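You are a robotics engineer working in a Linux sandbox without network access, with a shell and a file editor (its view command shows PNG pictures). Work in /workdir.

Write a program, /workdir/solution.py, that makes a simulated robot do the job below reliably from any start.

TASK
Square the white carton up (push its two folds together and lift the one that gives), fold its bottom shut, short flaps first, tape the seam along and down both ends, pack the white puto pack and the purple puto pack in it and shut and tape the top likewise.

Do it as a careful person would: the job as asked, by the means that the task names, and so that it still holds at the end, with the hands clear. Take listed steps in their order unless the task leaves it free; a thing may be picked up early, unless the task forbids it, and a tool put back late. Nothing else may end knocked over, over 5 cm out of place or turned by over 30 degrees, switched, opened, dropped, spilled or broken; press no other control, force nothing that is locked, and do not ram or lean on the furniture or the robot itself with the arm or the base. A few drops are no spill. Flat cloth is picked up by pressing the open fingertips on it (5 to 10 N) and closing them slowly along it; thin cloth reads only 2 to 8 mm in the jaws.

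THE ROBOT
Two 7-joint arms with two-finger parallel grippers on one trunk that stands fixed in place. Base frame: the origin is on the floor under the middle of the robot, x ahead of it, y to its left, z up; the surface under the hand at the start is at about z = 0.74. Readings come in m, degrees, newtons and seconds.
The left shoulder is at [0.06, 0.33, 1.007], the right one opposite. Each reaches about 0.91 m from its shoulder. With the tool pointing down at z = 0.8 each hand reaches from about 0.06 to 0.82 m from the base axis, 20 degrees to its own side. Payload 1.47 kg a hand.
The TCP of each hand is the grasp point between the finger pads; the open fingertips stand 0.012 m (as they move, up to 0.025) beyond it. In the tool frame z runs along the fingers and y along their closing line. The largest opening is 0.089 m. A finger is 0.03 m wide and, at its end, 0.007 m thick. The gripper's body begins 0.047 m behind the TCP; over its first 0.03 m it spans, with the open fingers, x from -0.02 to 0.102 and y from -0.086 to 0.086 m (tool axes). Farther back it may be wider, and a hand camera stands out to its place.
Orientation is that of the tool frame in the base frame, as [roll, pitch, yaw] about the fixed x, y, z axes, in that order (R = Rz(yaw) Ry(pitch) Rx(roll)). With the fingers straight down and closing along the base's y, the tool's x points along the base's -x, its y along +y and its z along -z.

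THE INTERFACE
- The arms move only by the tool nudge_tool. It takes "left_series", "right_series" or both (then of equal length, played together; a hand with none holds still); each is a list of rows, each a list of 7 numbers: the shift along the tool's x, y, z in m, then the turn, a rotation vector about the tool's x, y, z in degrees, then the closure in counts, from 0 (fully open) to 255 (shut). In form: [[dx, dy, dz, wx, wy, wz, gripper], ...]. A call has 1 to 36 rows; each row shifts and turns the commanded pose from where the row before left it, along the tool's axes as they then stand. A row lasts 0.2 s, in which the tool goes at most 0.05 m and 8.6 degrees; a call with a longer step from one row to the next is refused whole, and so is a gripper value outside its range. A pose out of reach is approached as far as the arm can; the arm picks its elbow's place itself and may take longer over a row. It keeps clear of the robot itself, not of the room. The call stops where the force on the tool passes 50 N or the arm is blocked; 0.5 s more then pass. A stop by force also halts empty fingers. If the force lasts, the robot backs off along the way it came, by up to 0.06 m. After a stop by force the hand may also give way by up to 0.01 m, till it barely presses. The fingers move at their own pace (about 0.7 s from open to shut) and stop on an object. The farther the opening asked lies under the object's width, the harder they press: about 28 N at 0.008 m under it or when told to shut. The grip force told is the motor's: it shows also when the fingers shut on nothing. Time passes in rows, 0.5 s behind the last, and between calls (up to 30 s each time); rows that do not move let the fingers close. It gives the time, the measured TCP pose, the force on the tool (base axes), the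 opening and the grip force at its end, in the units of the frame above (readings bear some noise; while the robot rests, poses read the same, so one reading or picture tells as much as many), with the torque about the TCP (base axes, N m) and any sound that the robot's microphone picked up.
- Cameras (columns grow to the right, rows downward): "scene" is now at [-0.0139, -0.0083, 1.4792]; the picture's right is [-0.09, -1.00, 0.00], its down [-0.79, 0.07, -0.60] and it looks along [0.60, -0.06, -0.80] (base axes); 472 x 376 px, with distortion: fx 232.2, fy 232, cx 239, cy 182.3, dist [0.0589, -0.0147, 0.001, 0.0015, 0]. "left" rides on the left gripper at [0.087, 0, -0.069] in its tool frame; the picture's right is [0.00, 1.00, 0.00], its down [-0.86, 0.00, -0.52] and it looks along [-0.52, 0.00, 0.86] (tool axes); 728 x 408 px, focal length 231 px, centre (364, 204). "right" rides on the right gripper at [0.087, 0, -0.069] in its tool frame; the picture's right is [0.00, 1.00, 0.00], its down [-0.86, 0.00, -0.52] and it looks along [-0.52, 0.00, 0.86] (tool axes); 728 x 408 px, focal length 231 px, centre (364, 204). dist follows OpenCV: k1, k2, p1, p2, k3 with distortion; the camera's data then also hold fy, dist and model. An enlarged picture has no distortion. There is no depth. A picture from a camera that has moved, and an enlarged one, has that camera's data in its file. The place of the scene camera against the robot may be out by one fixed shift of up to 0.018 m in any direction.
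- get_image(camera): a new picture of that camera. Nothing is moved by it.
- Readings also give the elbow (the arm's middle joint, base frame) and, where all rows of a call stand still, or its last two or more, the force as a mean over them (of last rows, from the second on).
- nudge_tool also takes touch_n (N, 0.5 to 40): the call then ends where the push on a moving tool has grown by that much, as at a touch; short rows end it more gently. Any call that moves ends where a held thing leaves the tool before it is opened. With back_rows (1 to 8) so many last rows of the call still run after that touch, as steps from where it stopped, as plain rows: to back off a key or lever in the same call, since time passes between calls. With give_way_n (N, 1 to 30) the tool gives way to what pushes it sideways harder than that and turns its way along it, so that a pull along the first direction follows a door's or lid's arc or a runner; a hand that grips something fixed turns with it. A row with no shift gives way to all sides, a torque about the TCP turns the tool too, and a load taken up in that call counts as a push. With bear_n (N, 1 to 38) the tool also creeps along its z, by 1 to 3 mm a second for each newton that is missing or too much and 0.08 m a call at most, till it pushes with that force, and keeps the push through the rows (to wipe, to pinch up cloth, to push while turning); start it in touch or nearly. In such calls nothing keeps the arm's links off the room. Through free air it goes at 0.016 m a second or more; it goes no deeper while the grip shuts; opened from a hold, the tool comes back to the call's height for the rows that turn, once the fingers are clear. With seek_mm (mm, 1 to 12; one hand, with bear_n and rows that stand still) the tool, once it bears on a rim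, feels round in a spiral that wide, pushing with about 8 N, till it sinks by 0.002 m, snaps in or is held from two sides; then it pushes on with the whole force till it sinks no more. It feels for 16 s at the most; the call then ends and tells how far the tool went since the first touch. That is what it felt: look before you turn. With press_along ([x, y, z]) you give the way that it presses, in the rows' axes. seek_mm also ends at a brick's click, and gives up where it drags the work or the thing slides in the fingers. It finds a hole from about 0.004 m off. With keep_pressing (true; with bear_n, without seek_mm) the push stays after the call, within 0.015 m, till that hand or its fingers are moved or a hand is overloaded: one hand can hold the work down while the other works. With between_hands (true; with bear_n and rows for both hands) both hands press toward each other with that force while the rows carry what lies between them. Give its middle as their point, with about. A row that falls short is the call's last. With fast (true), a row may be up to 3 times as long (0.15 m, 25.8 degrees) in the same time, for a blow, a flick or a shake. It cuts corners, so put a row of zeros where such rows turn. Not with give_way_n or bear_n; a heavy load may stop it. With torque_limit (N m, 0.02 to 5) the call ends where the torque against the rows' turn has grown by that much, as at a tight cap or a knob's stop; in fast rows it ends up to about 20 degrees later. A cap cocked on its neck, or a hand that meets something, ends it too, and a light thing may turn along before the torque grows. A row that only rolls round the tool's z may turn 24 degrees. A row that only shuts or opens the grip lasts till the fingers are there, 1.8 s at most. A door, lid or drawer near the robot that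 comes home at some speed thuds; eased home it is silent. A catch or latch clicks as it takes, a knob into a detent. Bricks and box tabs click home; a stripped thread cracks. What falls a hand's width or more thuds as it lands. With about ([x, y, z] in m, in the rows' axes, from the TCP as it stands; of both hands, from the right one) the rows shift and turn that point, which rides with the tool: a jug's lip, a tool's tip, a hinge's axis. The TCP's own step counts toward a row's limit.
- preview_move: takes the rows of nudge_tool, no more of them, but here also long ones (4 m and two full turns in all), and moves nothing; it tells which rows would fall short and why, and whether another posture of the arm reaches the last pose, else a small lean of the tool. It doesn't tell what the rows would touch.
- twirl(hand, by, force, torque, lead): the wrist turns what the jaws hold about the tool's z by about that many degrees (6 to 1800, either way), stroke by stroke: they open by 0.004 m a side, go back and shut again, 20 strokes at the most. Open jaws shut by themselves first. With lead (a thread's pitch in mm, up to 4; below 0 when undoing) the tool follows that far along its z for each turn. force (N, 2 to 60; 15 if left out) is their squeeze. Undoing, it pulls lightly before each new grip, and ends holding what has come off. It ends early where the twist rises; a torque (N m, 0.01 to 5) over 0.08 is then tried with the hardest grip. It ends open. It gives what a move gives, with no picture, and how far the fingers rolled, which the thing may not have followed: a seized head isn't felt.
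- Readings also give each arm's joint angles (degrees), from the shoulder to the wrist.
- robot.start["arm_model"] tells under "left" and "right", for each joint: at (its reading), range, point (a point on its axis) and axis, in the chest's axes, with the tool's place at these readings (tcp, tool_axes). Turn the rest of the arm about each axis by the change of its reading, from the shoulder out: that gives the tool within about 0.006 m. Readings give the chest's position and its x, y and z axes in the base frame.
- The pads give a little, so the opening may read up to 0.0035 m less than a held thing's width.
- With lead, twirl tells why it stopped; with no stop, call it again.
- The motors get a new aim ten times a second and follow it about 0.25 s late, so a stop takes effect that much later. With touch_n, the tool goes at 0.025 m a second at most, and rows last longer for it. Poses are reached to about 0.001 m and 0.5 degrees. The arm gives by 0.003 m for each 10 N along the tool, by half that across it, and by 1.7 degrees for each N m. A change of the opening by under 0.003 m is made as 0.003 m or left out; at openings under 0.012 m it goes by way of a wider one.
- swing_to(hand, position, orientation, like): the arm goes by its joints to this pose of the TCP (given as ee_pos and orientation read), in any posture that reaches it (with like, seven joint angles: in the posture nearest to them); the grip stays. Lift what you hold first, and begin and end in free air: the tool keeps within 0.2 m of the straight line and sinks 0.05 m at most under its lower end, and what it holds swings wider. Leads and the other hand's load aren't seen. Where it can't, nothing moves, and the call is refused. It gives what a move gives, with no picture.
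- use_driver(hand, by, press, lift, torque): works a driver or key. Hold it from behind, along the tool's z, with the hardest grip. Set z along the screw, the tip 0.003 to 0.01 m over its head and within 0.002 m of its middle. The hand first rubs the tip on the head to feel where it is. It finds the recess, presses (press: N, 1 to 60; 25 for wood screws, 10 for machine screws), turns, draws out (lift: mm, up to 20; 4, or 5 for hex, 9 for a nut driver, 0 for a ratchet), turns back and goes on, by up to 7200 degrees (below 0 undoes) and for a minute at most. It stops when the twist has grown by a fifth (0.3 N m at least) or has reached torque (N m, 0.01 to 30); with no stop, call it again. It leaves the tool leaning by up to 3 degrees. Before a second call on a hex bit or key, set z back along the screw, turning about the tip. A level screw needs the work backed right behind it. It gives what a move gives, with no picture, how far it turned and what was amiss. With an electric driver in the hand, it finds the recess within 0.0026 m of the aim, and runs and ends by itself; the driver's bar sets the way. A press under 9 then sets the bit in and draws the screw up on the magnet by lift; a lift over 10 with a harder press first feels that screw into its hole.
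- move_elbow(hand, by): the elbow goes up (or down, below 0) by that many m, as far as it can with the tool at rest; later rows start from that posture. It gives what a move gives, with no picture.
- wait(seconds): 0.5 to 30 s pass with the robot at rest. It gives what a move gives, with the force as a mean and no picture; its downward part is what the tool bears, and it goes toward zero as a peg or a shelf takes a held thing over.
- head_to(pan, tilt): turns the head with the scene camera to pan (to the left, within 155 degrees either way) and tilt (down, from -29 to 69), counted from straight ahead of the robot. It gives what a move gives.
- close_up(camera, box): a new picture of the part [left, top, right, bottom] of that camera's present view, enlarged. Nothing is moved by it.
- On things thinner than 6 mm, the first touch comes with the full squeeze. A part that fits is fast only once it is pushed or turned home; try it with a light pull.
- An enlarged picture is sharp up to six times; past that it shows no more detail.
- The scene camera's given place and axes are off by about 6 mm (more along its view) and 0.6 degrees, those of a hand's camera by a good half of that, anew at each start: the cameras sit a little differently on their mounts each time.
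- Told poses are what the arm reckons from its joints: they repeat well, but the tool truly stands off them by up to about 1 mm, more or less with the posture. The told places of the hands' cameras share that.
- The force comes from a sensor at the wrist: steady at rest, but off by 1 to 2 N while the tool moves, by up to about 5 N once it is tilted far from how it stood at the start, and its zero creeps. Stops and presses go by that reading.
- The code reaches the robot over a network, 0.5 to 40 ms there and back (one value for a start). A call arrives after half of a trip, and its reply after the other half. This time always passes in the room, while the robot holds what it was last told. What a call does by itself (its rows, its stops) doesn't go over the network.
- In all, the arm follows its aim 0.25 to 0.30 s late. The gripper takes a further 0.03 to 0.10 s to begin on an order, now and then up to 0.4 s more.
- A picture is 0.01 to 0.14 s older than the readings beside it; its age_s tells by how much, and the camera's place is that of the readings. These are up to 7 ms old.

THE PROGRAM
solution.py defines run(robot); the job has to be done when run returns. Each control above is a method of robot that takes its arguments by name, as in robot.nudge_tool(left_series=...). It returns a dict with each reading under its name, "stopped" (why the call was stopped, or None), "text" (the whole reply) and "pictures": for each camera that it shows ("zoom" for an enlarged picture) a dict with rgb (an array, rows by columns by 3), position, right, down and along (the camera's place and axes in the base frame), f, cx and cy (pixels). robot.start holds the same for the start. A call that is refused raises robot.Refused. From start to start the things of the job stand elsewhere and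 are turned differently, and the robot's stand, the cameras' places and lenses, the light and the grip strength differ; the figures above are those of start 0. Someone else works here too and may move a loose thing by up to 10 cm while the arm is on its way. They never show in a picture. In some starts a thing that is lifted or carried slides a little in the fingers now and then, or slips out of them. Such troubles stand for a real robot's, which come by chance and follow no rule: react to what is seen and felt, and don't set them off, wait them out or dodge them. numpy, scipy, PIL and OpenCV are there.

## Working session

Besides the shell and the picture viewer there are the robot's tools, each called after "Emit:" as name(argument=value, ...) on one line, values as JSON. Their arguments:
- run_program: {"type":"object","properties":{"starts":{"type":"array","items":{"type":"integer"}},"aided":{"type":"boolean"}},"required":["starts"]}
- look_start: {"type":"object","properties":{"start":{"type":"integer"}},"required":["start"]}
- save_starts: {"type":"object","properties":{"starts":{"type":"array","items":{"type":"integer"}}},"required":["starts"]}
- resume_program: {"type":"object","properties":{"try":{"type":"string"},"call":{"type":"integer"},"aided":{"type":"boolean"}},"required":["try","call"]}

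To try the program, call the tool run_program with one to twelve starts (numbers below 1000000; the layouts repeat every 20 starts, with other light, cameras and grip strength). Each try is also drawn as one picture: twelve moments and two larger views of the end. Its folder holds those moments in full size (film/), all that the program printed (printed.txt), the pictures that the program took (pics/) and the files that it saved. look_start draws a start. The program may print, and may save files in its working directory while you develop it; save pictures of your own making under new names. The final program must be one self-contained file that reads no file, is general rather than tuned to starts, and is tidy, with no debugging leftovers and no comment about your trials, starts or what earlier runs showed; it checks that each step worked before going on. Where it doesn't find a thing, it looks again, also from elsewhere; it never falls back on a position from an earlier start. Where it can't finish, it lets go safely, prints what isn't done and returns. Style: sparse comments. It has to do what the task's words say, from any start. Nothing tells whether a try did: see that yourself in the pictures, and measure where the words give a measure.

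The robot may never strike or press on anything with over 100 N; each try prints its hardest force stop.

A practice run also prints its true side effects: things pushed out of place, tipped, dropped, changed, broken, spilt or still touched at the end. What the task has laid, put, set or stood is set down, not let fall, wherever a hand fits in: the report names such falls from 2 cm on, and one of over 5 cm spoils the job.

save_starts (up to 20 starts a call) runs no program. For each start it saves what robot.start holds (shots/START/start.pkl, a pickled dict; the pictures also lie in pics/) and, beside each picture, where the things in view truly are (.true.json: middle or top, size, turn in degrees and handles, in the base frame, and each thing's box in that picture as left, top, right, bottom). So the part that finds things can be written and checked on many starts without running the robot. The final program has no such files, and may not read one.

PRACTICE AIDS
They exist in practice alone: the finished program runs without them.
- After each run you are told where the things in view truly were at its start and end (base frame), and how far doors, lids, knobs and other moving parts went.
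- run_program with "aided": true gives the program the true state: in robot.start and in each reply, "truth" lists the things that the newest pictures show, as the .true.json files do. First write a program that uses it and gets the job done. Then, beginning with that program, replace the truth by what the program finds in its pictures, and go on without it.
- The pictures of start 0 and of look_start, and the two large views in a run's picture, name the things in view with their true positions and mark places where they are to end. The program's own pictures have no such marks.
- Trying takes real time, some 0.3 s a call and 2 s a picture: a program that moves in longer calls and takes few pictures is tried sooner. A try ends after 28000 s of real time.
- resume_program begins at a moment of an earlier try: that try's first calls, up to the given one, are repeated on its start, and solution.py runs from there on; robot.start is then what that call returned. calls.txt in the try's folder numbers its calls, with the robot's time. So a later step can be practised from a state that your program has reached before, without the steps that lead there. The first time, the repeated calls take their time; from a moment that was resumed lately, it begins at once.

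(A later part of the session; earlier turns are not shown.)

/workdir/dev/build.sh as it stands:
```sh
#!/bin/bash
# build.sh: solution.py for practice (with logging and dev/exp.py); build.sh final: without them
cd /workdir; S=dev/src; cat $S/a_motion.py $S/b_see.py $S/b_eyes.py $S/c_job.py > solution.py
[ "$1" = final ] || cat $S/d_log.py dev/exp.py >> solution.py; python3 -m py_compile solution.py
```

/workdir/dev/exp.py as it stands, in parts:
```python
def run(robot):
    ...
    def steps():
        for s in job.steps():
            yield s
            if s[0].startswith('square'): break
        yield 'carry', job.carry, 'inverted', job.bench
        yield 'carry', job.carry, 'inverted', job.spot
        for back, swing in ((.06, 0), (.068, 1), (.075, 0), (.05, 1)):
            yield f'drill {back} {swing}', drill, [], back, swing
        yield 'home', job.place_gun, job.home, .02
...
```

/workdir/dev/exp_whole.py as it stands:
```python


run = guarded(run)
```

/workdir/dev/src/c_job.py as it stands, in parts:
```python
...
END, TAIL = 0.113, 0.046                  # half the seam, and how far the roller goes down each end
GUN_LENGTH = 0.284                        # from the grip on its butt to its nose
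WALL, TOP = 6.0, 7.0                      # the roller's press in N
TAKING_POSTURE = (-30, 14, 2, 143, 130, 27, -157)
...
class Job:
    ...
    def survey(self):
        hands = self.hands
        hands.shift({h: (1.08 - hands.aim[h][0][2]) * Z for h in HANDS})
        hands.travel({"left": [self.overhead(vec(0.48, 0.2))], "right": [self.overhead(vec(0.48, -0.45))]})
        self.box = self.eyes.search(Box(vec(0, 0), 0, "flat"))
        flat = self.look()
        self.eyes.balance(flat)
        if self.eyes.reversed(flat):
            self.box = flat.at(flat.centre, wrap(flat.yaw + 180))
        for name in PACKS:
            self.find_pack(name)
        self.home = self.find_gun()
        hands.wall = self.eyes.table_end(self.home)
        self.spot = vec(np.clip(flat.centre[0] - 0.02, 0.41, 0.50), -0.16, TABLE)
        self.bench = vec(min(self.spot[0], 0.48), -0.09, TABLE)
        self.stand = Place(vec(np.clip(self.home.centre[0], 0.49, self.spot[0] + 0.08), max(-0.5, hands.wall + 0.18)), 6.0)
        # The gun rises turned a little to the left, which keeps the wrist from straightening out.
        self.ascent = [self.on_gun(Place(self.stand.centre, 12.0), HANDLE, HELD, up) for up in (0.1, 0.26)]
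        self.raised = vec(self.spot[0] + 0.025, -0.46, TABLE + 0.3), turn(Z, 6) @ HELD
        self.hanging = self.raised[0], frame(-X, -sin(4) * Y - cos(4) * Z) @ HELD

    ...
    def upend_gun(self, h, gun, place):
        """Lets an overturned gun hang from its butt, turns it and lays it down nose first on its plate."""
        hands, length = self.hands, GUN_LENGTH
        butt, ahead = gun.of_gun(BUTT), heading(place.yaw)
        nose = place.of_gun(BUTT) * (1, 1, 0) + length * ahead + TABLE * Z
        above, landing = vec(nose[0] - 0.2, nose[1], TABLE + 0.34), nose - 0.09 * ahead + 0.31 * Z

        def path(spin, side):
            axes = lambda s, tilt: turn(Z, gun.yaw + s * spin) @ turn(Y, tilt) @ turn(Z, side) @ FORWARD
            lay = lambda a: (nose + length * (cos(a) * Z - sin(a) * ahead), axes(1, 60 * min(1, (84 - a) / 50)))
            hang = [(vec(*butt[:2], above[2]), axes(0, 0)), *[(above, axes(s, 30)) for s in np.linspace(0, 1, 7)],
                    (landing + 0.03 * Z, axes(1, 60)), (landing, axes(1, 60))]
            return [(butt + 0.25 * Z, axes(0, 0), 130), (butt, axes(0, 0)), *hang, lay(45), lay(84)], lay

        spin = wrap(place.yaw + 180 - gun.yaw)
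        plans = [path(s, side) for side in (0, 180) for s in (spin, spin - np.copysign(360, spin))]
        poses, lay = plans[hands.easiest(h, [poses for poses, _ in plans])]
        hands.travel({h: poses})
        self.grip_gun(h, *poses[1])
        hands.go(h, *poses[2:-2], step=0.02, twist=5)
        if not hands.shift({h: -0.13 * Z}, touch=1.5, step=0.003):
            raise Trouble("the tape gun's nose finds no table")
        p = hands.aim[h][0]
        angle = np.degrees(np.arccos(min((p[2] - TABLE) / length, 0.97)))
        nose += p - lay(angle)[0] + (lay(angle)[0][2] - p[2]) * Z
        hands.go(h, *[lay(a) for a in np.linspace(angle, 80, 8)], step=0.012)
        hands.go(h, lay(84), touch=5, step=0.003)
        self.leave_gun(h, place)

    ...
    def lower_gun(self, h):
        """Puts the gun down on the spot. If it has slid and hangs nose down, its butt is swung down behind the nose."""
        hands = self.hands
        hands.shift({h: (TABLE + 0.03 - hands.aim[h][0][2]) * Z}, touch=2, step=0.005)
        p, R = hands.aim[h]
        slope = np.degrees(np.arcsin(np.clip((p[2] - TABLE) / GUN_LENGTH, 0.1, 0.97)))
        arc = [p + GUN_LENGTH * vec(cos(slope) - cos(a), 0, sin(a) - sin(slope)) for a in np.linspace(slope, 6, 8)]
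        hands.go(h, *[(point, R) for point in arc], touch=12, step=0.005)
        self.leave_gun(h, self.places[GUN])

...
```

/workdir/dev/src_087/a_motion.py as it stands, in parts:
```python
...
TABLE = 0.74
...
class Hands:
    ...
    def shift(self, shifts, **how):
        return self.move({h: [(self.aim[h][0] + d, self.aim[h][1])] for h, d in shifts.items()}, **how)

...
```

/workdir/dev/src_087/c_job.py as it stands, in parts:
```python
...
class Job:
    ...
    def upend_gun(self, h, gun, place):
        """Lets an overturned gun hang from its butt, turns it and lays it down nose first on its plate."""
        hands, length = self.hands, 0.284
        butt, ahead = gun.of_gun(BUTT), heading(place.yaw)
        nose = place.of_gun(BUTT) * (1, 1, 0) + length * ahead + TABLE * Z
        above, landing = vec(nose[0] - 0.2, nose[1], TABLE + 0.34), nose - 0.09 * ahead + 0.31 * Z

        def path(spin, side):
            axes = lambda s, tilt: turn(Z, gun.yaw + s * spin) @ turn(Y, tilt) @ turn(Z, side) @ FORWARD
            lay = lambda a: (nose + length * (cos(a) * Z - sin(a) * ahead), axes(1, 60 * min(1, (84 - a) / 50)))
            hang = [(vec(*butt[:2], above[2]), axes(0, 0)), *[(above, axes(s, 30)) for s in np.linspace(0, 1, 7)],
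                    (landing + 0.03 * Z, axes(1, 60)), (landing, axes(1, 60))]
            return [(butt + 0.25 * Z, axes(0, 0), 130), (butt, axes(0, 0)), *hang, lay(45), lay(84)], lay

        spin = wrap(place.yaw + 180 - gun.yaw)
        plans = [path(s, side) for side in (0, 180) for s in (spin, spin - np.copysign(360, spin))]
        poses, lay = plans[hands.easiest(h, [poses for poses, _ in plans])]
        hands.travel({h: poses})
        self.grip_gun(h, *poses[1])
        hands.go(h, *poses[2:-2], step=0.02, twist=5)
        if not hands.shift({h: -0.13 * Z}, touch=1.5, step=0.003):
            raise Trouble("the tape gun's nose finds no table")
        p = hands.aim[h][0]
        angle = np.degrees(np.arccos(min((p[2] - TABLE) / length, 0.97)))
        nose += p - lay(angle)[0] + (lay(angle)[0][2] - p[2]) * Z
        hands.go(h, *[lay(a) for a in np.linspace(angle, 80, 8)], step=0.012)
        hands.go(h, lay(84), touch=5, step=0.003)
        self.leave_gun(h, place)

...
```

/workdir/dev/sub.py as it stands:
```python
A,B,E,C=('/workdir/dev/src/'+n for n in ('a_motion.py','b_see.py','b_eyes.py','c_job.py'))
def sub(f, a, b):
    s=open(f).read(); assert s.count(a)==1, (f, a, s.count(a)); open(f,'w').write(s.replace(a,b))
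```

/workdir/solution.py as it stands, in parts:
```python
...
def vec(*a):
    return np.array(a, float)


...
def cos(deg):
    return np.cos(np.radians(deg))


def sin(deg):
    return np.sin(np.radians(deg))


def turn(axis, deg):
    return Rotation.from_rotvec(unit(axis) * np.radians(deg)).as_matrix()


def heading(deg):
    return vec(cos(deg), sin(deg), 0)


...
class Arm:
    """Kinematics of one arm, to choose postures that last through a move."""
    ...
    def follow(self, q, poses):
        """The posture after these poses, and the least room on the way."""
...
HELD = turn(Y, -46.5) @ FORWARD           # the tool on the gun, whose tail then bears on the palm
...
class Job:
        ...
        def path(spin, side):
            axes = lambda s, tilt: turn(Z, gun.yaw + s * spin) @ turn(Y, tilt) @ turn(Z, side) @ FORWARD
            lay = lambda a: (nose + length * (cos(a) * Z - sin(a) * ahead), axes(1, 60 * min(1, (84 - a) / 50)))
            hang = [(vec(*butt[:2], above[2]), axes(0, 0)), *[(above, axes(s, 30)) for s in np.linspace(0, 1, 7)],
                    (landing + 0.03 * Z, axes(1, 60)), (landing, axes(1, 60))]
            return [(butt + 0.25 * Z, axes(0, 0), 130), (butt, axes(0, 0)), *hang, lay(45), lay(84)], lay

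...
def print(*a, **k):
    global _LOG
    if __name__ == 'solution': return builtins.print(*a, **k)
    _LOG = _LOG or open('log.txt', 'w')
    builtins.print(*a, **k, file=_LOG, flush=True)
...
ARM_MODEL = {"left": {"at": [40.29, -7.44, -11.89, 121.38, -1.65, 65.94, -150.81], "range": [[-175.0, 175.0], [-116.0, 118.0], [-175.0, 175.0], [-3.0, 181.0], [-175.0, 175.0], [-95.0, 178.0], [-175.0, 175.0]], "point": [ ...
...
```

View /workdir/runs/088_start102/film.png

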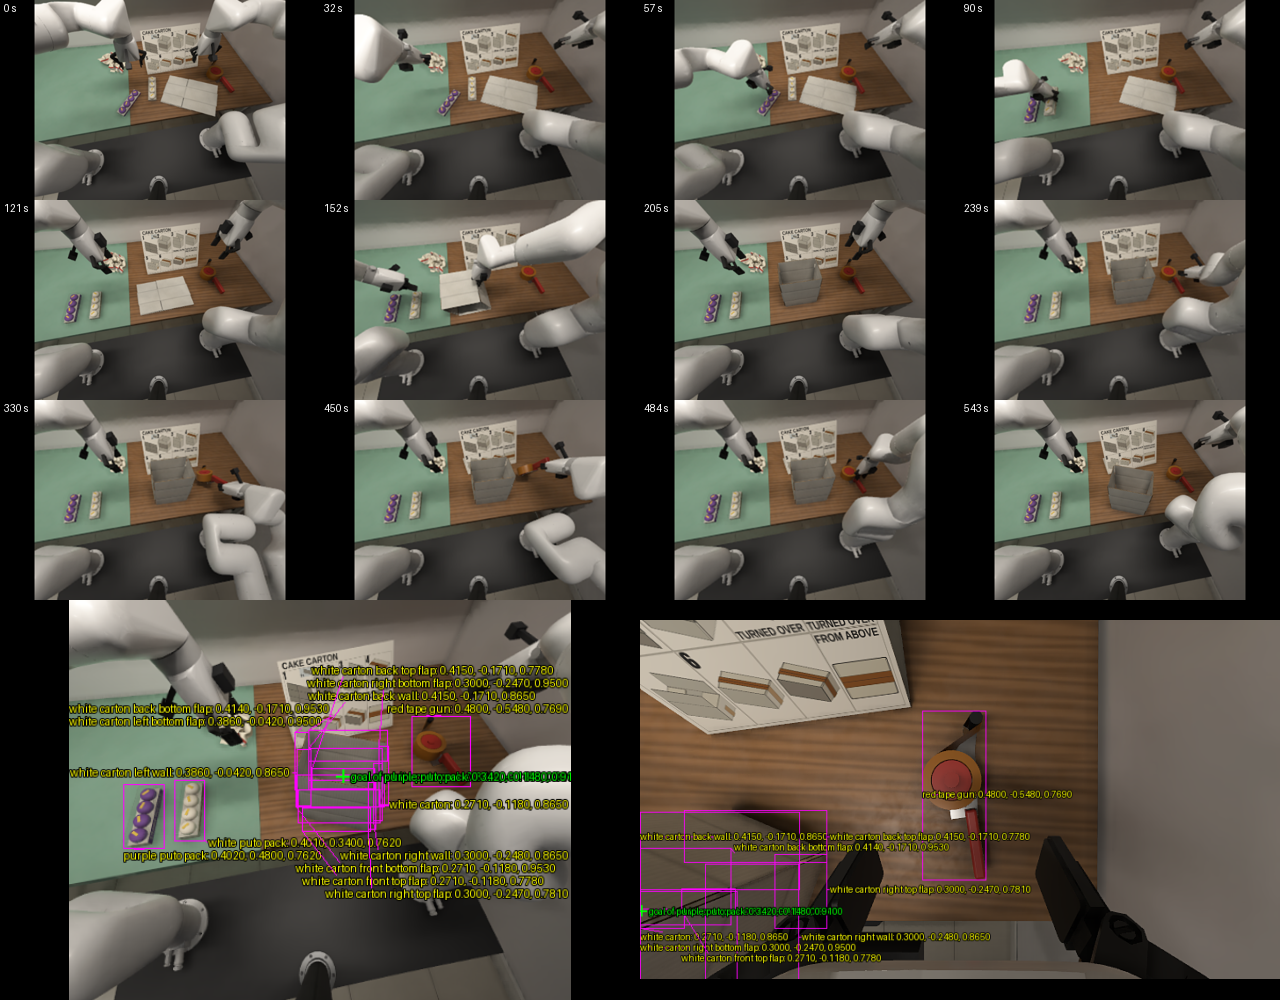

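```bash
cd /workdir; sed -n '100,114p;236,275p' runs/088_start102/log.txt | cut -c1-220; grep -n " q\[" runs/088_start109/log.txt | sed -n '8,14p' | cut -c1-200
```

```text
225 look:795 l[0.409 0.101 1.079] F[0.6 -0.3 -0.5] q[15 -18 10 119 17 73 110] r[0.41 -0.42 1.08] F[0 -0.2 -0.7] q[-10 -19 -11 117 11 87 68]  
   V42 carton inverted [ 0.411 -0.161] 0.1
231 find_gun:777 r[0.449 -0.493 1.06 ] F[0 -0.4 -0.4] q[ 4 -36 -28 142 -6 42 -19]  
   V43 thing tape gun right [ 0.488 -0.493] 3 s=0.53
237 attempt:1462 SW r[0.437 -0.528 1.029] F[0.8 0.6 -0.2] q[-38 -29 -2 146 54 44 -87]  
239 attempt:1462 r[0.437 -0.529 0.869] F[0.5 0.7 -0.1]  
240 grip_gun:1154 r[0.372 -0.517 0.82 ] F[0.9 0.6 -0.3]  
242 grip_gun:1155 r[0.371 -0.516 0.77 ] F[1 0.6 -0.2]  
243 grip_gun:1157 r[0.371 -0.516 0.77 ] F[1.1 0.1 -0.1]  
246 attempt:1462 r[0.435 -0.459 1.04 ] F[1.3 0.5 -4.1] q[-36 -42 8 156 54 37 -70]  
drill 0.06 0: the tape gun isn't seen in the hand
250 lower_gun:1308 r[0.435 -0.46 0.987] F[0.9 0.7 -3.6] row 13 (right hand): touch 
254 lower_gun:1312 r[0.41 -0.462 0.975] F[0.9 1 -4.5] row 9 (right hand): touch 
255 leave_gun:1165 r[0.41 -0.462 0.977] F[0.9 1.2 -0.1]  
256 leave_gun:1166 r[0.373 -0.465 1.02 ] F[1 0.6 -0.6]  
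530 slide_gun:1177 r[0.427 -0.523 1.019] F[-1.1 -0.4 0.7] q[-58 -14 28 121 7 72 -39]  
531 grip_gun:1154 r[0.427 -0.522 0.819] F[0.3 -0.2 0.2]  
534 grip_gun:1155 r[0.427 -0.522 0.769] F[1.1 -0.5 0.5]  
535 grip_gun:1157 r[0.427 -0.522 0.769] F[0.2 -1 0.6]  
537 slide_gun:1179 r[0.428 -0.574 0.769] F[0.6 0.1 0.6]  
538 leave_gun:1165 r[0.428 -0.574 0.769] F[0.4 -0.3 -0.2]  
539 leave_gun:1166 r[0.428 -0.574 0.83 ] F[0.3 -0.4 -0.3]  
541 leave_gun:1167 r[0.428 -0.574 1.05 ] F[0 -0.6 -0.4]  
543 find_gun:777 r[0.445 -0.549 1.06 ] F[0.9 0.1 -0.7] q[-59 -27 19 135 37 52 -59]  
   V70 thing tape gun right [ 0.484 -0.547] 8 s=0.55
18:37 slide_gun:1177 r[0.56 -0.575 1.018] F[-0.1 -0.3 -0.2] q[-23 16 -4 89 1 76 -21]  
26:51 find_gun:777 r[0.54 -0.5 1.06] F[0.3 0.8 -0.2] q[-22 -14 -1 127 18 40 -35]  
28:54 find_pack:764 l[0.476 0.167 1.061] F[-0.2 -0.3 0.4] q[22 -26 4 138 -17 42 36]  
30:57 take_pack:846 l[0.514 0.166 0.909] F[0.3 0 -0.5] q[20 6 0 119 0 55 39]  
32:58 take_pack:846 l[0.514 0.166 0.84 ] F[-0.3 0.1 0.2] q[20 13 0 124 0 44 39]  
41:77 find_pack:764 l[0.532 0.016 1.058] F[-0.1 0 0.1] q[16 -0 24 111 -27 48 54]  
43:79 take_pack:846 l[0.573 0.013 0.91 ] F[-0.2 0 -0.1] q[13 30 24 88 -13 64 29]  
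```

```bash
cd /workdir; grep -n "carton" runs/088_start102/log.txt | cut -c1-120 | tail -12; sed -n '200,236p' runs/088_start102/log.txt | cut -c1-200; cat > dev/k_butt.py <<'E'
import sys; sys.path.insert(0,'/workdir')
import numpy as np, pickle, importlib.util
spec=importlib.util.spec_from_file_location('solution','/workdir/solution.py'); S=importlib.util.module_from_spec(spec); spec.loader.exec_module(S)
from types import SimpleNamespace
globals().update({k:getattr(S,k) for k in dir(S) if not k.startswith('__')})
arm=Arm(ARM_MODEL['right'], vec(0,0,1.007))
q0=np.radians([-36,-42,8,156,54,37,-70])
for x0,y0,yaw in ((.435,-.46,6),(.52,-.46,6),(.52,-.53,12),(.52,-.5,12)):
    R=turn(Z,yaw)@HELD; q,m=arm.follow(q0,[(vec(x0,y0,1.04),R),(vec(x0,y0,.98),R)]); print(x0,y0,yaw,np.degrees(q).round(),round(m))
    p=vec(x0,y0,.98); s=57.7
    for a in np.linspace(s,6,5)[1:]:
        pt=p+.284*((cos(s)-cos(a))*heading(yaw)+(sin(a)-sin(s))*Z); q,m=arm.follow(q,[(pt,R)]); print('   ',pt.round(3),np.degrees(q).round(),round(m))
E
python3 dev/k_butt.py
```

```text
6:   V6 carton flat [ 0.382 -0.305] -27.7
62:   V24 carton flat [ 0.411 -0.118] 2.1
80:   V30 carton lying [ 0.407 -0.018] 2.2
91:   V36 carton inverted [ 0.413 -0.091] 0.7
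101:   V42 carton inverted [ 0.411 -0.161] 0.1
117:   V47 carton inverted [ 0.411 -0.161] 0.2
155:   V55 carton inverted [ 0.411 -0.161] 0.1
202:   V63 carton inverted [ 0.411 -0.161] 0.1
455 leave_gun:1167 r[0.351 -0.465 1.246] F[0.5 0.5 -0.1]  
458 look:795 l[0.411 0.101 1.08 ] F[0.2 0.1 -0.3] q[15 -18 10 119 17 73 110] r[0.411 -0.421 1.08 ] F[-0.2 -0.2 0.9] q[ 2 -20 -21 118 7 86 72]  
   V63 carton inverted [ 0.411 -0.161] 0.1
462 find_gun:777 SW r[0.439 -0.5 1.06 ] F[0.6 0.3 -0.6] q[-29 -33 -1 142 21 45 -42]  
   V64 thing tape gun right [ 0.448 -0.608] 18 s=0.43
466 find_gun:777 r[0.408 -0.609 1.06 ] F[-0.1 0.2 0.3] q[-30 -24 -16 133 21 49 -57]  
   V65 thing tape gun right [ 0.448 -0.608] 18 s=0.51
471 slide_gun:1177 r[0.399 -0.643 1.02 ] F[-0.2 -0.8 -0.1] q[-30 -3 -13 112 -1 72 -60]  
473 grip_gun:1154 r[0.399 -0.643 0.82 ] F[-0.7 0.3 0.3]  
476 grip_gun:1155 r[0.399 -0.642 0.769] F[-0.3 0.5 0.3]  
477 grip_gun:1157 r[0.399 -0.642 0.769] F[-0.1 0.3 0.4]  
480 slide_gun:1179 r[0.434 -0.523 0.77 ] F[0 0.2 -1.6]  
482 leave_gun:1165 r[0.434 -0.524 0.771] F[-0.2 0.3 0 ]  
484 leave_gun:1166 r[0.433 -0.523 0.831] F[-0.7 0.1 -0.2]  
486 leave_gun:1167 r[0.433 -0.522 1.051] F[-0.3 0.1 -0.3]  
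487 find_gun:777 r[0.45 -0.501 1.06 ] F[0 0.8 -0.4] q[-16 -31 -11 141 12 43 -34]  
   V66 thing tape gun right [ 0.488 -0.499] 5 s=0.51
491 find_gun:777 r[0.448 -0.499 1.06 ] F[0.4 -0.1 0.2] q[-16 -32 -11 141 11 43 -34]  
   V67 thing tape gun right [ 0.488 -0.499] 6 s=0.53
496 attempt:1462 SW r[0.437 -0.529 1.029] F[-0.4 0.2 -0.4] q[-39 -28 -2 146 54 45 -87]  
498 attempt:1462 r[0.438 -0.529 0.869] F[-0.2 0 -0.6]  
499 grip_gun:1154 r[0.383 -0.526 0.819] F[0 0.6 0 ]  
502 grip_gun:1155 r[0.383 -0.526 0.77 ] F[-0.2 0.1 0.1]  
503 grip_gun:1157 r[0.383 -0.526 0.77 ] F[-0.1 0 0.1]  
506 attempt:1462 r[0.435 -0.46 1.04 ] F[-0.4 0.3 -4.4] q[-36 -42 8 156 54 37 -71]  
509 attempt:1462 SW r[0.434 -0.46 1.04 ] F[-0.1 0 -4.6] q[ 28 -64 -49 156 -59 39 -162]  
509 put_gun:1296 r[0.435 -0.46 1.04 ] F[-0.4 0.1 -4.2] q[ 29 -64 -49 156 -59 40 -163]  
513 put_gun:1297 SW r[0.435 -0.46 1.04 ] F[0.3 0.1 -4.4] q[-35 -42 7 156 52 36 -68]  
   V68 held_gun pitch -4.0 grip [-57.  -1.  -1.]
516 put_gun:1301 r[0.378 -0.53 0.789] F[0.2 0.3 -4.4] q[-29 2 -19 158 110 42 -156]  
518 put_gun:1302 r[0.378 -0.531 0.77 ] F[0.8 0 -2.7] row 5 (right hand): touch 
519 leave_gun:1165 r[0.378 -0.53 0.771] F[-1.4 0.6 2.6]  
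521 leave_gun:1166 r[0.339 -0.534 0.811] F[0.1 0.6 -0.8]  
524 leave_gun:1167 r[0.342 -0.534 1.031] F[0.3 0.3 -0.6]  
525 find_gun:777 r[0.451 -0.499 1.06 ] F[0 0.4 -0.6] q[-52 -32 19 139 35 50 -52]  
   V69 thing tape gun right [ 0.484 -0.5  ] 5 s=0.45
530 slide_gun:1177 r[0.427 -0.523 1.019] F[-1.1 -0.4 0.7] q[-58 -14 28 121 7 72 -39]  
0.435 -0.46 6 [-30. -36.   6. 161.  66.  27. -83.] 20
    [ 0.385 -0.465  0.94 ] [-30. -42.   1. 170.  68.  28. -91.] 11
    [ 0.346 -0.469  0.89 ] [ -30.  -42.   -6.  177.   74.   26. -105.] 4
    [ 0.319 -0.472  0.832] [ -25.  -31.  -18.  177.   92.   24. -134.] 4
    [ 0.305 -0.474  0.77 ] [ -25.   -8.  -25.  173.  111.   37. -163.] 6
0.52 -0.46 6 [-28. -17.  11. 146.  73.  20. -86.] 28
    [ 0.47  -0.465  0.94 ] [ -26.  -21.    7.  154.   84.   20. -100.] 27
    [ 0.431 -0.469  0.89 ] [ -27.  -20.    4.  160.   98.   22. -119.] 21
    [ 0.404 -0.472  0.832] [ -30.  -12.    1.  162.  114.   27. -141.] 19
    [ 0.39  -0.474  0.77 ] [ -33.    3.   -1.  161.  126.   35. -161.] 14
0.52 -0.53 12 [-31. -10.   1. 138.  67.  33. -95.] 32
    [ 0.471 -0.54   0.94 ] [ -33.  -12.   -3.  145.   72.   34. -107.] 36
    [ 0.432 -0.549  0.89 ] [ -34.   -9.   -7.  150.   80.   35. -121.] 31
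    [ 0.406 -0.554  0.832] [ -36.   -1.  -10.  152.   89.   38. -137.] 29
    [ 0.392 -0.557  0.77 ] [ -37.   11.  -11.  150.  100.   42. -152.] 23
0.52 -0.5 12 [-30. -13.   4. 141.  68.  30. -93.] 31
    [ 0.471 -0.51   0.94 ] [ -31.  -15.   -0.  149.   74.   31. -105.] 32
    [ 0.432 -0.519  0.89 ] [ -32.  -13.   -5.  154.   83.   32. -120.] 27
    [ 0.406 -0.524  0.832] [ -33.   -5.   -8.  155.   94.   35. -138.] 26
    [ 0.392 -0.527  0.77 ] [ -35.    8.  -10.  153.  105.   40. -155.] 20
```

```bash
cd /workdir/dev; python3 - <<'E'
from sub import *
sub(C, '''        hands = self.hands
        hands.shift({h: (TABLE + 0.03 - hands.aim[h][0][2]) * Z}, touch=2, step=0.005)
        p, R = hands.aim[h]
        slope''', '''        hands = self.hands
        x, _, z = hands.aim[h][0]
        if z > TABLE + 0.1 and x < 0.52:
            hands.shift({h: (0.52 - x) * X}, step=0.015)
        hands.shift({h: (TABLE + 0.03 - z) * Z}, touch=2, step=0.005)
        p, R = hands.aim[h]
        slope''')
sub(C, "Puts the gun down on the spot. If it has slid and hangs nose down, its butt is swung down behind the nose.", "Puts the gun down unseen. If it has slid and hangs nose down, its butt is swung down behind the nose.")
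E
sed -i "s/((.06, 0), (.068, 1), (.075, 0), (.05, 1))/((.06, 0), (.068, 1), (.075, 0), (.058, 1))/; s/yield 'carry', job.carry, 'inverted', job.bench/yield 'carry', job.carry, 'lying', job.bench + .1 * Y/; /job.carry, 'inverted', job.spot/d" exp_butt.py; cp exp_butt.py exp.py; cd ..; dev/build.sh
```

```text
(no output)
```

Emit:
run_program(starts=[102,111])

```text
start 102: the program ran to its end; ended at 582 s after 295 calls; force stops 0; side effects: none; picture: runs/089_start102/film.png
truly, at the start (base frame, m): white carton middle [0.415, -0.238, 0.741], turned -117.0 degrees; white puto pack middle [0.467, -0.045, 0.762], turned -7.0 degrees; white carton inside top [0.375, -0.218, 0.818], turned -117.0 degrees; purple puto pack middle [0.381, 0.123, 0.762], turned 143.0 degrees; white carton back top flap middle [0.424, -0.412, 0.75], turned to 0.0 degrees (shut 90.0, open 0.0); white carton front top flap middle [0.493, -0.279, 0.741], turned to 0.0 degrees (shut 90.0, open 0.0); white carton left top flap middle [0.506, -0.246, 0.748], turned to 0.0 degrees (shut 90.0, open 0.0); white carton back wall middle [0.346, -0.372, 0.75], turned to 178.0 degrees (shut 90.0, open 0.0); white carton left wall middle [0.431, -0.207, 0.748], turned to 2.0 degrees (shut 90.0, open 0.0); red tape gun middle [0.48, -0.55, 0.769], turned 9.0 degrees; white carton back bottom flap middle [0.268, -0.331, 0.75], turned to 0.0 degrees (shut 90.0, open 0.0); carton leaflet middle [0.715, -0.232, 0.873], turned -88.0 degrees; white carton front bottom flap middle [0.337, -0.198, 0.741], turned to 0.0 degrees (shut 90.0, open 0.0); white carton left bottom flap middle [0.356, -0.168, 0.748], turned to 0.0 degrees (shut 90.0, open 0.0); steamer cloth middle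 [0.772, 0.215, 0.767], its own corners [[0.694, 0.268, 0.743], [0.661, 0.164, 0.742], [0.806, 0.144, 0.74], [0.8, 0.353, 0.787]], 25% lying open
truly, at the end (base frame, m): white carton middle [0.407, 0.017, 0.741], turned -90.0 degrees; white puto pack middle [0.402, 0.34, 0.762], turned 0.0 degrees; purple puto pack middle [0.402, 0.48, 0.762], turned 179.0 degrees; red tape gun middle [0.48, -0.549, 0.769], turned 8.0 degrees; white carton left wall middle [0.406, 0.121, 0.818], turned to 84.8 degrees (shut 90.0, open 0.0); white carton left bottom flap middle [0.322, 0.121, 0.818], turned to 0.0 degrees (shut 90.0, open 0.0); white carton left top flap middle [0.491, 0.122, 0.818], turned to 0.0 degrees (shut 90.0, open 0.0); white carton back wall middle [0.407, 0.003, 0.894], turned to 95.2 degrees (shut 90.0, open 0.0); white carton back bottom flap middle [0.319, 0.003, 0.894], turned to 0.0 degrees (shut 90.0, open 0.0); white carton back top flap middle [0.494, 0.003, 0.894], turned to -0.2 degrees (shut 90.0, open 0.0); white carton front bottom flap middle [0.319, 0.016, 0.742], turned to 0.1 degrees (shut 90.0, open 0.0); white carton front top flap middle [0.494, 0.017, 0.742], turned to 0.1 degrees (shut 90.0, open 0.0); white carton right wall middle [0.407, -0.102, 0.818], turned to 84.8 degrees (shut 90.0, open 0.0)
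truly, parts that move: white carton back top flap turns from 90 (shut) to 0 (open) degrees: 0 at the start, -0.2 to 0 on the way, -0.2 at the end; white carton front top flap turns from 90 (shut) to 0 (open) degrees: 0 at the start, 0 to 0.1 on the way, 0.1 at the end; white carton left top flap turns from 90 (shut) to 0 (open) degrees: 0 at the start, 0 to 0 on the way, 0 at the end; white carton back wall turns from 90 (shut) to 0 (open) degrees: 178 at the start, 45.2 to 178 on the way, 95.2 at the end; white carton left wall turns from 90 (shut) to 0 (open) degrees: 2 at the start, 2 to 134.8 on the way, 84.8 at the end; white carton back bottom flap turns from 90 (shut) to 0 (open) degrees: 0 at the start, 0 to 0 on the way, 0 at the end; white carton front bottom flap turns from 90 (shut) to 0 (open) degrees: 0 at the start, 0 to 0.1 on the way, 0.1 at the end; white carton left bottom flap turns from 90 (shut) to 0 (open) degrees: 0 at the start, 0 to 0 on the way, 0 at the end
leave slide_gun:1180 [ 0.434 -0.523  0.77 ] [0.1 0.1 0. ]
lower from [ 0.435 -0.46   1.038]
leave lower_gun:1316 [ 0.385 -0.46   0.772] [-0.2 -0.6  0. ]
leave slide_gun:1180 [ 0.434 -0.523  0.769] [-0.5  0.4  0.2]
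lower from [ 0.434 -0.46   1.039]
leave lower_gun:1316 [ 0.472 -0.462  0.966] [ 0.4  0.3 -3.7]
leave slide_gun:1180 [ 0.435 -0.523  0.77 ] [-0.6 -0.6 -0.4]
lower from [ 0.435 -0.46   1.04 ]
leave lower_gun:1316 [ 0.464 -0.461  0.993] [ 0.3  0.3 -1.8]
leave slide_gun:1180 [ 0.433 -0.524  0.77 ] [-0.1  0.6 -3.3]
lower from [ 0.435 -0.459  1.04 ]
leave lower_gun:1316 [ 0.494 -0.461  0.974] [ 0.1  0.5 -3.5]
leave slide_gun:1180 [ 0.434 -0.523  0.771] [-0.1  0.5 -0.8]
leave slide_gun:1180 [ 0.428 -0.574  0.77 ] [-0.1  0.6  0. ]
drills done

start 111: the program ran to its end; ended at 557 s after 289 calls; force stops 0; side effects: none; picture: runs/089_start111/film.png
truly, at the start (base frame, m): white carton middle [0.395, -0.126, 0.741], turned -111.0 degrees; white puto pack middle [0.432, 0.076, 0.762], turned 158.0 degrees; white carton inside top [0.353, -0.11, 0.818], turned -111.0 degrees; purple puto pack middle [0.459, 0.221, 0.762], turned 163.0 degrees; carton leaflet middle [0.712, -0.129, 0.873], turned -74.0 degrees; white carton back top flap middle [0.423, -0.298, 0.75], turned to 0.0 degrees (shut 90.0, open 0.0); white carton front top flap middle [0.477, -0.158, 0.741], turned to 0.0 degrees (shut 90.0, open 0.0); white carton left top flap middle [0.486, -0.124, 0.748], turned to 0.0 degrees (shut 90.0, open 0.0); white carton back wall middle [0.341, -0.266, 0.75], turned to 178.0 degrees (shut 90.0, open 0.0); white carton left wall middle [0.407, -0.094, 0.748], turned to 2.0 degrees (shut 90.0, open 0.0); red tape gun middle [0.492, -0.549, 0.769], turned 20.0 degrees; white carton back bottom flap middle [0.259, -0.234, 0.75], turned to 0.0 degrees (shut 90.0, open 0.0); white carton front bottom flap middle [0.313, -0.095, 0.741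], turned to 0.0 degrees (shut 90.0, open 0.0); white carton left bottom flap middle [0.329, -0.063, 0.748], turned to 0.0 degrees (shut 90.0, open 0.0); steamer cloth middle [0.722, 0.315, 0.767], its own corners [[0.644, 0.368, 0.743], [0.611, 0.264, 0.742], [0.756, 0.244, 0.74], [0.75, 0.453, 0.787]], 25% lying open
truly, at the end (base frame, m): white puto pack middle [0.4, 0.34, 0.762], turned 180.0 degrees; purple puto pack middle [0.399, 0.621, 0.762], turned 180.0 degrees; red tape gun middle [0.492, -0.546, 0.769], turned 20.0 degrees; white carton left wall middle [0.407, 0.123, 0.818], turned to 91.5 degrees (shut 90.0, open 0.0); white carton left top flap middle [0.491, 0.123, 0.818], turned to 0.0 degrees (shut 90.0, open 0.0); white carton left bottom flap middle [0.322, 0.123, 0.818], turned to 0.0 degrees (shut 90.0, open 0.0); white carton back wall middle [0.407, 0.013, 0.895], turned to 88.5 degrees (shut 90.0, open 0.0); white carton back top flap middle [0.494, 0.013, 0.895], turned to 0.0 degrees (shut 90.0, open 0.0); white carton back bottom flap middle [0.319, 0.013, 0.895], turned to 0.0 degrees (shut 90.0, open 0.0); white carton front top flap middle [0.494, 0.009, 0.742], turned to 0.2 degrees (shut 90.0, open 0.0); white carton front bottom flap middle [0.319, 0.009, 0.742], turned to 0.1 degrees (shut 90.0, open 0.0); steamer cloth middle [0.722, 0.315, 0.767], its own corners [[0.644, 0.368, 0.743], [0.611, 0.264, 0.742], [0.756, 0.244, 0.74], [0.75, 0.453, 0.787]], 25% lying open
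truly, parts that move: white carton back top flap turns from 90 (shut) to 0 (open) degrees: 0 at the start, 0 to 0 on the way, 0 at the end; white carton front top flap turns from 90 (shut) to 0 (open) degrees: 0 at the start, 0 to 0.2 on the way, 0.2 at the end; white carton left top flap turns from 90 (shut) to 0 (open) degrees: 0 at the start, 0 to 0 on the way, 0 at the end; white carton back wall turns from 90 (shut) to 0 (open) degrees: 178 at the start, 45.1 to 178 on the way, 88.5 at the end; white carton left wall turns from 90 (shut) to 0 (open) degrees: 2 at the start, 2 to 134.9 on the way, 91.5 at the end; white carton back bottom flap turns from 90 (shut) to 0 (open) degrees: 0 at the start, 0 to 0 on the way, 0 at the end; white carton front bottom flap turns from 90 (shut) to 0 (open) degrees: 0 at the start, 0 to 0.1 on the way, 0.1 at the end; white carton left bottom flap turns from 90 (shut) to 0 (open) degrees: 0 at the start, 0 to 0 on the way, 0 at the end
leave slide_gun:1180 [ 0.434 -0.523  0.769] [ 0.2 -0.4  0. ]
lower from [ 0.435 -0.46   1.04 ]
leave lower_gun:1316 [ 0.487 -0.46   0.97 ] [ 0.2 -0.2 -4.2]
leave slide_gun:1180 [ 0.434 -0.523  0.769] [ 0.3 -1.1 -0.4]
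lower from [ 0.435 -0.46   1.04 ]
leave lower_gun:1316 [ 0.362 -0.46   0.771] [ 0.9 -0.4 -0.4]
leave slide_gun:1180 [ 0.435 -0.521  0.771] [-0.9  1.   0.1]
lower from [ 0.435 -0.459  1.04 ]
leave lower_gun:1316 [ 0.465 -0.461  0.989] [ 0.   0.3 -3.1]
leave slide_gun:1180 [ 0.434 -0.523  0.77 ] [ 0.3 -0.9 -0.1]
lower from [ 0.435 -0.46   1.04 ]
leave lower_gun:1316 [ 0.389 -0.461  0.769] [ 0.1 -1.   1.2]
leave slide_gun:1180 [ 0.435 -0.523  0.77 ] [-1.6  0.5  1.9]
leave slide_gun:1180 [ 0.445 -0.581  0.77 ] [-0.1  0.  -3. ]
drills done
```

```bash
cd /workdir; grep -h "lower_gun" runs/089_start1*/log.txt | cut -c1-130; cd dev; python3 - <<'E'
from sub import *
sub(C, "hands, length = self.hands, GUN_LENGTH\n", "hands, length = self.hands, 0.284\n")
sub(C, "GUN_LENGTH = 0.284                        # from the grip on its butt to its nose\n", "")
sub(C, '''        if z > TABLE + 0.1 and x < 0.52:
            hands.shift({h: (0.52 - x) * X}, step=0.015)
''', '''        if z > TABLE + 0.1 and x < 0.54:
            hands.shift({h: (0.54 - x) * X}, step=0.015)
''')
sub(C, '''        p, R = hands.aim[h]
        slope = np.degrees(np.arcsin(np.clip((p[2] - TABLE) / GUN_LENGTH, 0.1, 0.97)))
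        arc = [p + GUN_LENGTH * vec(cos(slope) - cos(a), 0, sin(a) - sin(slope)) for a in np.linspace(slope, 6, 8)]
''', '''        # On an arc a little tighter than the gun is long, the nose drags instead of digging in.
        (p, R), radius = hands.aim[h], 0.262
        slope = np.degrees(np.arcsin(np.clip((p[2] - TABLE) / radius, 0.11, 0.97)))
        arc = [p + radius * vec(cos(slope) - cos(a), 0, sin(a) - sin(slope)) for a in np.linspace(slope, 6.5, 8)]
''')
E
cd ..; dev/build.sh
```

```text
218 lower_gun:1310 r[0.521 -0.46 1.04 ] F[-0.8 0.5 -3.9]  
221 lower_gun:1311 r[0.52 -0.46 0.982] F[-0.6 0.5 -1.4] row 14 (right hand): touch 
233 lower_gun:1315 r[0.385 -0.46 0.771] F[-0.2 -0.6 0 ]  
297 lower_gun:1310 r[0.52 -0.46 1.04] F[0.6 0.4 -4 ]  
300 lower_gun:1311 r[0.519 -0.461 0.991] F[-0.3 0 -1.6] row 12 (right hand): touch 
303 lower_gun:1315 r[0.472 -0.462 0.966] F[0.4 0.3 -3.7] row 14 (right hand): touch 
391 lower_gun:1310 r[0.521 -0.459 1.04 ] F[0.5 0.3 -4.3]  
393 lower_gun:1311 r[0.519 -0.46 1.01 ] F[0.5 0.2 -1.3] row 8 (right hand): touch 
397 lower_gun:1315 r[0.464 -0.461 0.993] F[0.3 0.3 -1.8] row 16 (right hand): touch 
487 lower_gun:1310 r[0.52 -0.459 1.04 ] F[-0.3 0.8 -3.7]  
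490 lower_gun:1311 r[0.52 -0.461 0.984] F[0.6 0.8 -3 ] row 13 (right hand): touch 
492 lower_gun:1315 r[0.494 -0.461 0.974] F[0.1 0.5 -3.5] row 9 (right hand): touch 
217 lower_gun:1310 r[0.52 -0.46 1.04] F[-0.2 -0.2 -4.3]  
220 lower_gun:1311 r[0.52 -0.461 0.986] F[1 -0.2 -2.5] row 13 (right hand): touch 
223 lower_gun:1315 r[0.487 -0.461 0.97 ] F[0.2 -0.2 -4.2] row 11 (right hand): touch 
314 lower_gun:1310 r[0.519 -0.461 1.04 ] F[0.2 -0.5 -3.9]  
317 lower_gun:1311 r[0.519 -0.46 0.994] F[0 -0.1 -3.2] row 12 (right hand): touch 
330 lower_gun:1315 r[0.362 -0.46 0.771] F[0.9 -0.4 -0.4] e[-1 0 2]  
387 lower_gun:1310 r[0.52 -0.46 1.04] F[0.4 -0.3 -3.5]  
390 lower_gun:1311 r[0.52 -0.46 1.009] F[0.4 0.1 -1.1] row 9 (right hand): touch 
393 lower_gun:1315 r[0.465 -0.461 0.989] F[0 0.3 -3.1] row 16 (right hand): touch 
481 lower_gun:1310 r[0.52 -0.46 1.04] F[0.3 0 -3.9]  
484 lower_gun:1311 r[0.52 -0.461 0.98 ] F[0.9 -0.2 -2.4] row 15 (right hand): touch 
498 lower_gun:1315 r[0.389 -0.461 0.769] F[0.1 -1 1.2]  
```

Emit:
run_program(starts=[102,111])

```text
start 102: the program ran to its end; ended at 555 s after 279 calls; force stops 0; side effects: none; picture: runs/090_start102/film.png
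truly, at the start (base frame, m): white carton middle [0.415, -0.238, 0.741], turned -117.0 degrees; white puto pack middle [0.467, -0.045, 0.762], turned -7.0 degrees; white carton inside top [0.375, -0.218, 0.818], turned -117.0 degrees; purple puto pack middle [0.381, 0.123, 0.762], turned 143.0 degrees; white carton back top flap middle [0.424, -0.412, 0.75], turned to 0.0 degrees (shut 90.0, open 0.0); white carton front top flap middle [0.493, -0.279, 0.741], turned to 0.0 degrees (shut 90.0, open 0.0); white carton left top flap middle [0.506, -0.246, 0.748], turned to 0.0 degrees (shut 90.0, open 0.0); white carton back wall middle [0.346, -0.372, 0.75], turned to 178.0 degrees (shut 90.0, open 0.0); white carton left wall middle [0.431, -0.207, 0.748], turned to 2.0 degrees (shut 90.0, open 0.0); red tape gun middle [0.48, -0.55, 0.769], turned 9.0 degrees; white carton back bottom flap middle [0.268, -0.331, 0.75], turned to 0.0 degrees (shut 90.0, open 0.0); carton leaflet middle [0.715, -0.232, 0.873], turned -88.0 degrees; white carton front bottom flap middle [0.337, -0.198, 0.741], turned to 0.0 degrees (shut 90.0, open 0.0); white carton left bottom flap middle [0.356, -0.168, 0.748], turned to 0.0 degrees (shut 90.0, open 0.0); steamer cloth middle [0.772, 0.215, 0.767], its own corners [[0.694, 0.268, 0.743], [0.661, 0.164, 0.742], [0.806, 0.144, 0.74], [0.8, 0.353, 0.787]], 25% lying open
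truly, at the end (base frame, m): white carton middle [0.411, 0.013, 0.741], turned -90.0 degrees; white puto pack middle [0.402, 0.339, 0.762], turned -1.0 degrees; purple puto pack middle [0.403, 0.48, 0.762], turned 180.0 degrees; red tape gun middle [0.48, -0.549, 0.769], turned 8.0 degrees; white carton left wall middle [0.41, 0.12, 0.818], turned to 86.7 degrees (shut 90.0, open 0.0); white carton left bottom flap middle [0.326, 0.12, 0.818], turned to 0.0 degrees (shut 90.0, open 0.0); white carton left top flap middle [0.495, 0.121, 0.818], turned to 0.0 degrees (shut 90.0, open 0.0); white carton back wall middle [0.411, 0.004, 0.894], turned to 93.3 degrees (shut 90.0, open 0.0); white carton back bottom flap middle [0.323, 0.004, 0.894], turned to 0.0 degrees (shut 90.0, open 0.0); white carton back top flap middle [0.499, 0.005, 0.895], turned to -0.1 degrees (shut 90.0, open 0.0); white carton front bottom flap middle [0.323, 0.012, 0.742], turned to 0.1 degrees (shut 90.0, open 0.0); white carton front top flap middle [0.499, 0.014, 0.742], turned to 0.2 degrees (shut 90.0, open 0.0)
truly, parts that move: white carton back top flap turns from 90 (shut) to 0 (open) degrees: 0 at the start, -0.1 to 0 on the way, -0.1 at the end; white carton front top flap turns from 90 (shut) to 0 (open) degrees: 0 at the start, 0 to 0.2 on the way, 0.2 at the end; white carton left top flap turns from 90 (shut) to 0 (open) degrees: 0 at the start, 0 to 0 on the way, 0 at the end; white carton back wall turns from 90 (shut) to 0 (open) degrees: 178 at the start, 45.2 to 178 on the way, 93.3 at the end; white carton left wall turns from 90 (shut) to 0 (open) degrees: 2 at the start, 2 to 134.8 on the way, 86.7 at the end; white carton back bottom flap turns from 90 (shut)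 to 0 (open) degrees: 0 at the start, 0 to 0 on the way, 0 at the end; white carton front bottom flap turns from 90 (shut) to 0 (open) degrees: 0 at the start, 0 to 0.1 on the way, 0.1 at the end; white carton left bottom flap turns from 90 (shut) to 0 (open) degrees: 0 at the start, 0 to 0 on the way, 0 at the end
leave slide_gun:1179 [ 0.434 -0.523  0.77 ] [ 0.1 -0.9 -1.3]
lower from [ 0.435 -0.459  1.04 ]
leave lower_gun:1316 [ 0.418 -0.461  0.774] [0.6 0.1 2.3]
leave slide_gun:1179 [ 0.434 -0.523  0.77 ] [-1.5  0.9  0.7]
lower from [ 0.435 -0.459  1.039]
leave lower_gun:1316 [ 0.359 -0.46   0.773] [ 1.2  0.  -0.2]
leave slide_gun:1179 [ 0.433 -0.522  0.769] [0.4 0.3 0.6]
lower from [ 0.435 -0.459  1.04 ]
leave lower_gun:1316 [ 0.443 -0.462  0.965] [ 0.   0.5 -3.8]
leave slide_gun:1179 [ 0.433 -0.522  0.771] [ 0.6 -0.2 -4. ]
lower from [ 0.435 -0.46   1.04 ]
leave lower_gun:1316 [ 0.387 -0.461  0.771] [-0.2 -0.2 -1.1]
leave slide_gun:1179 [ 0.434 -0.523  0.77 ] [0.2 0.5 1. ]
leave slide_gun:1179 [ 0.429 -0.574  0.769] [-0.2  0.   0. ]
drills done

start 111: the program ran to its end; ended at 534 s after 281 calls; force stops 0; side effects: none; picture: runs/090_start111/film.png
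truly, at the start (base frame, m): white carton middle [0.395, -0.126, 0.741], turned -111.0 degrees; white puto pack middle [0.432, 0.076, 0.762], turned 158.0 degrees; white carton inside top [0.353, -0.11, 0.818], turned -111.0 degrees; purple puto pack middle [0.459, 0.221, 0.762], turned 163.0 degrees; carton leaflet middle [0.712, -0.129, 0.873], turned -74.0 degrees; white carton back top flap middle [0.423, -0.298, 0.75], turned to 0.0 degrees (shut 90.0, open 0.0); white carton front top flap middle [0.477, -0.158, 0.741], turned to 0.0 degrees (shut 90.0, open 0.0); white carton left top flap middle [0.486, -0.124, 0.748], turned to 0.0 degrees (shut 90.0, open 0.0); white carton back wall middle [0.341, -0.266, 0.75], turned to 178.0 degrees (shut 90.0, open 0.0); white carton left wall middle [0.407, -0.094, 0.748], turned to 2.0 degrees (shut 90.0, open 0.0); red tape gun middle [0.492, -0.549, 0.769], turned 20.0 degrees; white carton back bottom flap middle [0.259, -0.234, 0.75], turned to 0.0 degrees (shut 90.0, open 0.0); white carton front bottom flap middle [0.313, -0.095, 0.741], turned to 0.0 degrees (shut 90.0, open 0.0); white carton left bottom flap middle [0.329, -0.063, 0.748], turned to 0.0 degrees (shut 90.0, open 0.0); steamer cloth middle [0.722, 0.315, 0.767], its own corners [[0.644, 0.368, 0.743], [0.611, 0.264, 0.742], [0.756, 0.244, 0.74], [0.75, 0.453, 0.787]], 25% lying open
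truly, at the end (base frame, m): white puto pack middle [0.4, 0.341, 0.762], turned 180.0 degrees; purple puto pack middle [0.397, 0.479, 0.762], turned -180.0 degrees; red tape gun middle [0.492, -0.546, 0.769], turned 19.0 degrees; white carton left wall middle [0.406, 0.122, 0.818], turned to 91.7 degrees (shut 90.0, open 0.0); white carton left top flap middle [0.49, 0.122, 0.818], turned to 0.0 degrees (shut 90.0, open 0.0); white carton left bottom flap middle [0.321, 0.122, 0.818], turned to 0.0 degrees (shut 90.0, open 0.0); white carton back wall middle [0.406, 0.013, 0.895], turned to 88.3 degrees (shut 90.0, open 0.0); white carton back top flap middle [0.494, 0.013, 0.895], turned to 0.0 degrees (shut 90.0, open 0.0); white carton back bottom flap middle [0.318, 0.013, 0.895], turned to 0.0 degrees (shut 90.0, open 0.0); white carton front top flap middle [0.493, 0.008, 0.742], turned to 0.2 degrees (shut 90.0, open 0.0); white carton front bottom flap middle [0.318, 0.008, 0.742], turned to 0.2 degrees (shut 90.0, open 0.0); steamer cloth middle [0.722, 0.315, 0.767], its own corners [[0.644, 0.368, 0.743], [0.611, 0.264, 0.742], [0.756, 0.244, 0.74], [0.75, 0.453, 0.787]], 25% lying open
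truly, parts that move: white carton back top flap turns from 90 (shut) to 0 (open) degrees: 0 at the start, 0 to 0 on the way, 0 at the end; white carton front top flap turns from 90 (shut) to 0 (open) degrees: 0 at the start, 0 to 0.2 on the way, 0.2 at the end; white carton left top flap turns from 90 (shut) to 0 (open) degrees: 0 at the start, 0 to 0 on the way, 0 at the end; white carton back wall turns from 90 (shut) to 0 (open) degrees: 178 at the start, 45.2 to 178 on the way, 88.3 at the end; white carton left wall turns from 90 (shut) to 0 (open) degrees: 2 at the start, 2 to 134.8 on the way, 91.7 at the end; white carton back bottom flap turns from 90 (shut) to 0 (open) degrees: 0 at the start, 0 to 0 on the way, 0 at the end; white carton front bottom flap turns from 90 (shut) to 0 (open) degrees: 0 at the start, 0 to 0.2 on the way, 0.2 at the end; white carton left bottom flap turns from 90 (shut) to 0 (open) degrees: 0 at the start, 0 to 0 on the way, 0 at the end
leave slide_gun:1179 [ 0.432 -0.522  0.769] [-1.9  0.3  0. ]
lower from [ 0.436 -0.459  1.04 ]
leave lower_gun:1316 [ 0.36  -0.46   0.772] [ 1.2 -0.6 -0.4]
leave slide_gun:1179 [ 0.434 -0.522  0.77 ] [ 0.1 -0.1 -0.2]
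lower from [ 0.435 -0.46   1.039]
leave lower_gun:1316 [ 0.353 -0.461  0.772] [ 1.2 -0.3 -0.3]
leave slide_gun:1179 [ 0.434 -0.522  0.77 ] [-0.8  0.2 -0.5]
lower from [ 0.435 -0.46   1.04 ]
leave lower_gun:1316 [ 0.343 -0.461  0.779] [ 0.   0.4 -0.3]
leave slide_gun:1179 [ 0.434 -0.524  0.769] [ 0.8 -0.1 -0.5]
lower from [ 0.435 -0.46   1.039]
leave lower_gun:1316 [ 0.383 -0.459  0.772] [ 1.3 -0.4 -0.7]
leave slide_gun:1179 [ 0.434 -0.523  0.77 ] [ 0.   0.7 -1.4]
leave slide_gun:1179 [ 0.446 -0.581  0.769] [-0.2 -0.2 -0.6]
drills done
```

```bash
cd /workdir; cp dev/exp_whole.py dev/exp.py; dev/build.sh final; cp solution.py dev/final_091.py; diff dev/final_087.py solution.py; awk 'length>125' solution.py
```

```text
1296a1297
>         self.hold = None
1302a1304,1317
>     def lower_gun(self, h):
>         """Puts the gun down unseen. If it has slid and hangs nose down, its butt is swung down behind the nose."""
>         hands = self.hands
>         x, _, z = hands.aim[h][0]
>         if z > TABLE + 0.1 and x < 0.54:
>             hands.shift({h: (0.54 - x) * X}, step=0.015)
>         hands.shift({h: (TABLE + 0.03 - z) * Z}, touch=2, step=0.005)
>         # On an arc a little tighter than the gun is long, the nose drags instead of digging in.
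>         (p, R), radius = hands.aim[h], 0.262
>         slope = np.degrees(np.arcsin(np.clip((p[2] - TABLE) / radius, 0.11, 0.97)))
>         arc = [p + radius * vec(cos(slope) - cos(a), 0, sin(a) - sin(slope)) for a in np.linspace(slope, 6.5, 8)]
>         hands.go(h, *[(point, R) for point in arc], touch=12, step=0.005)
>         self.leave_gun(h, self.places[GUN])
> 
1430,1431c1445
<             hands.shift({h: (TABLE + 0.03 - hands.aim[h][0][2]) * Z}, touch=8, step=0.005)
<             self.leave_gun(h, self.places[GUN])
---
>             self.lower_gun(h)
```

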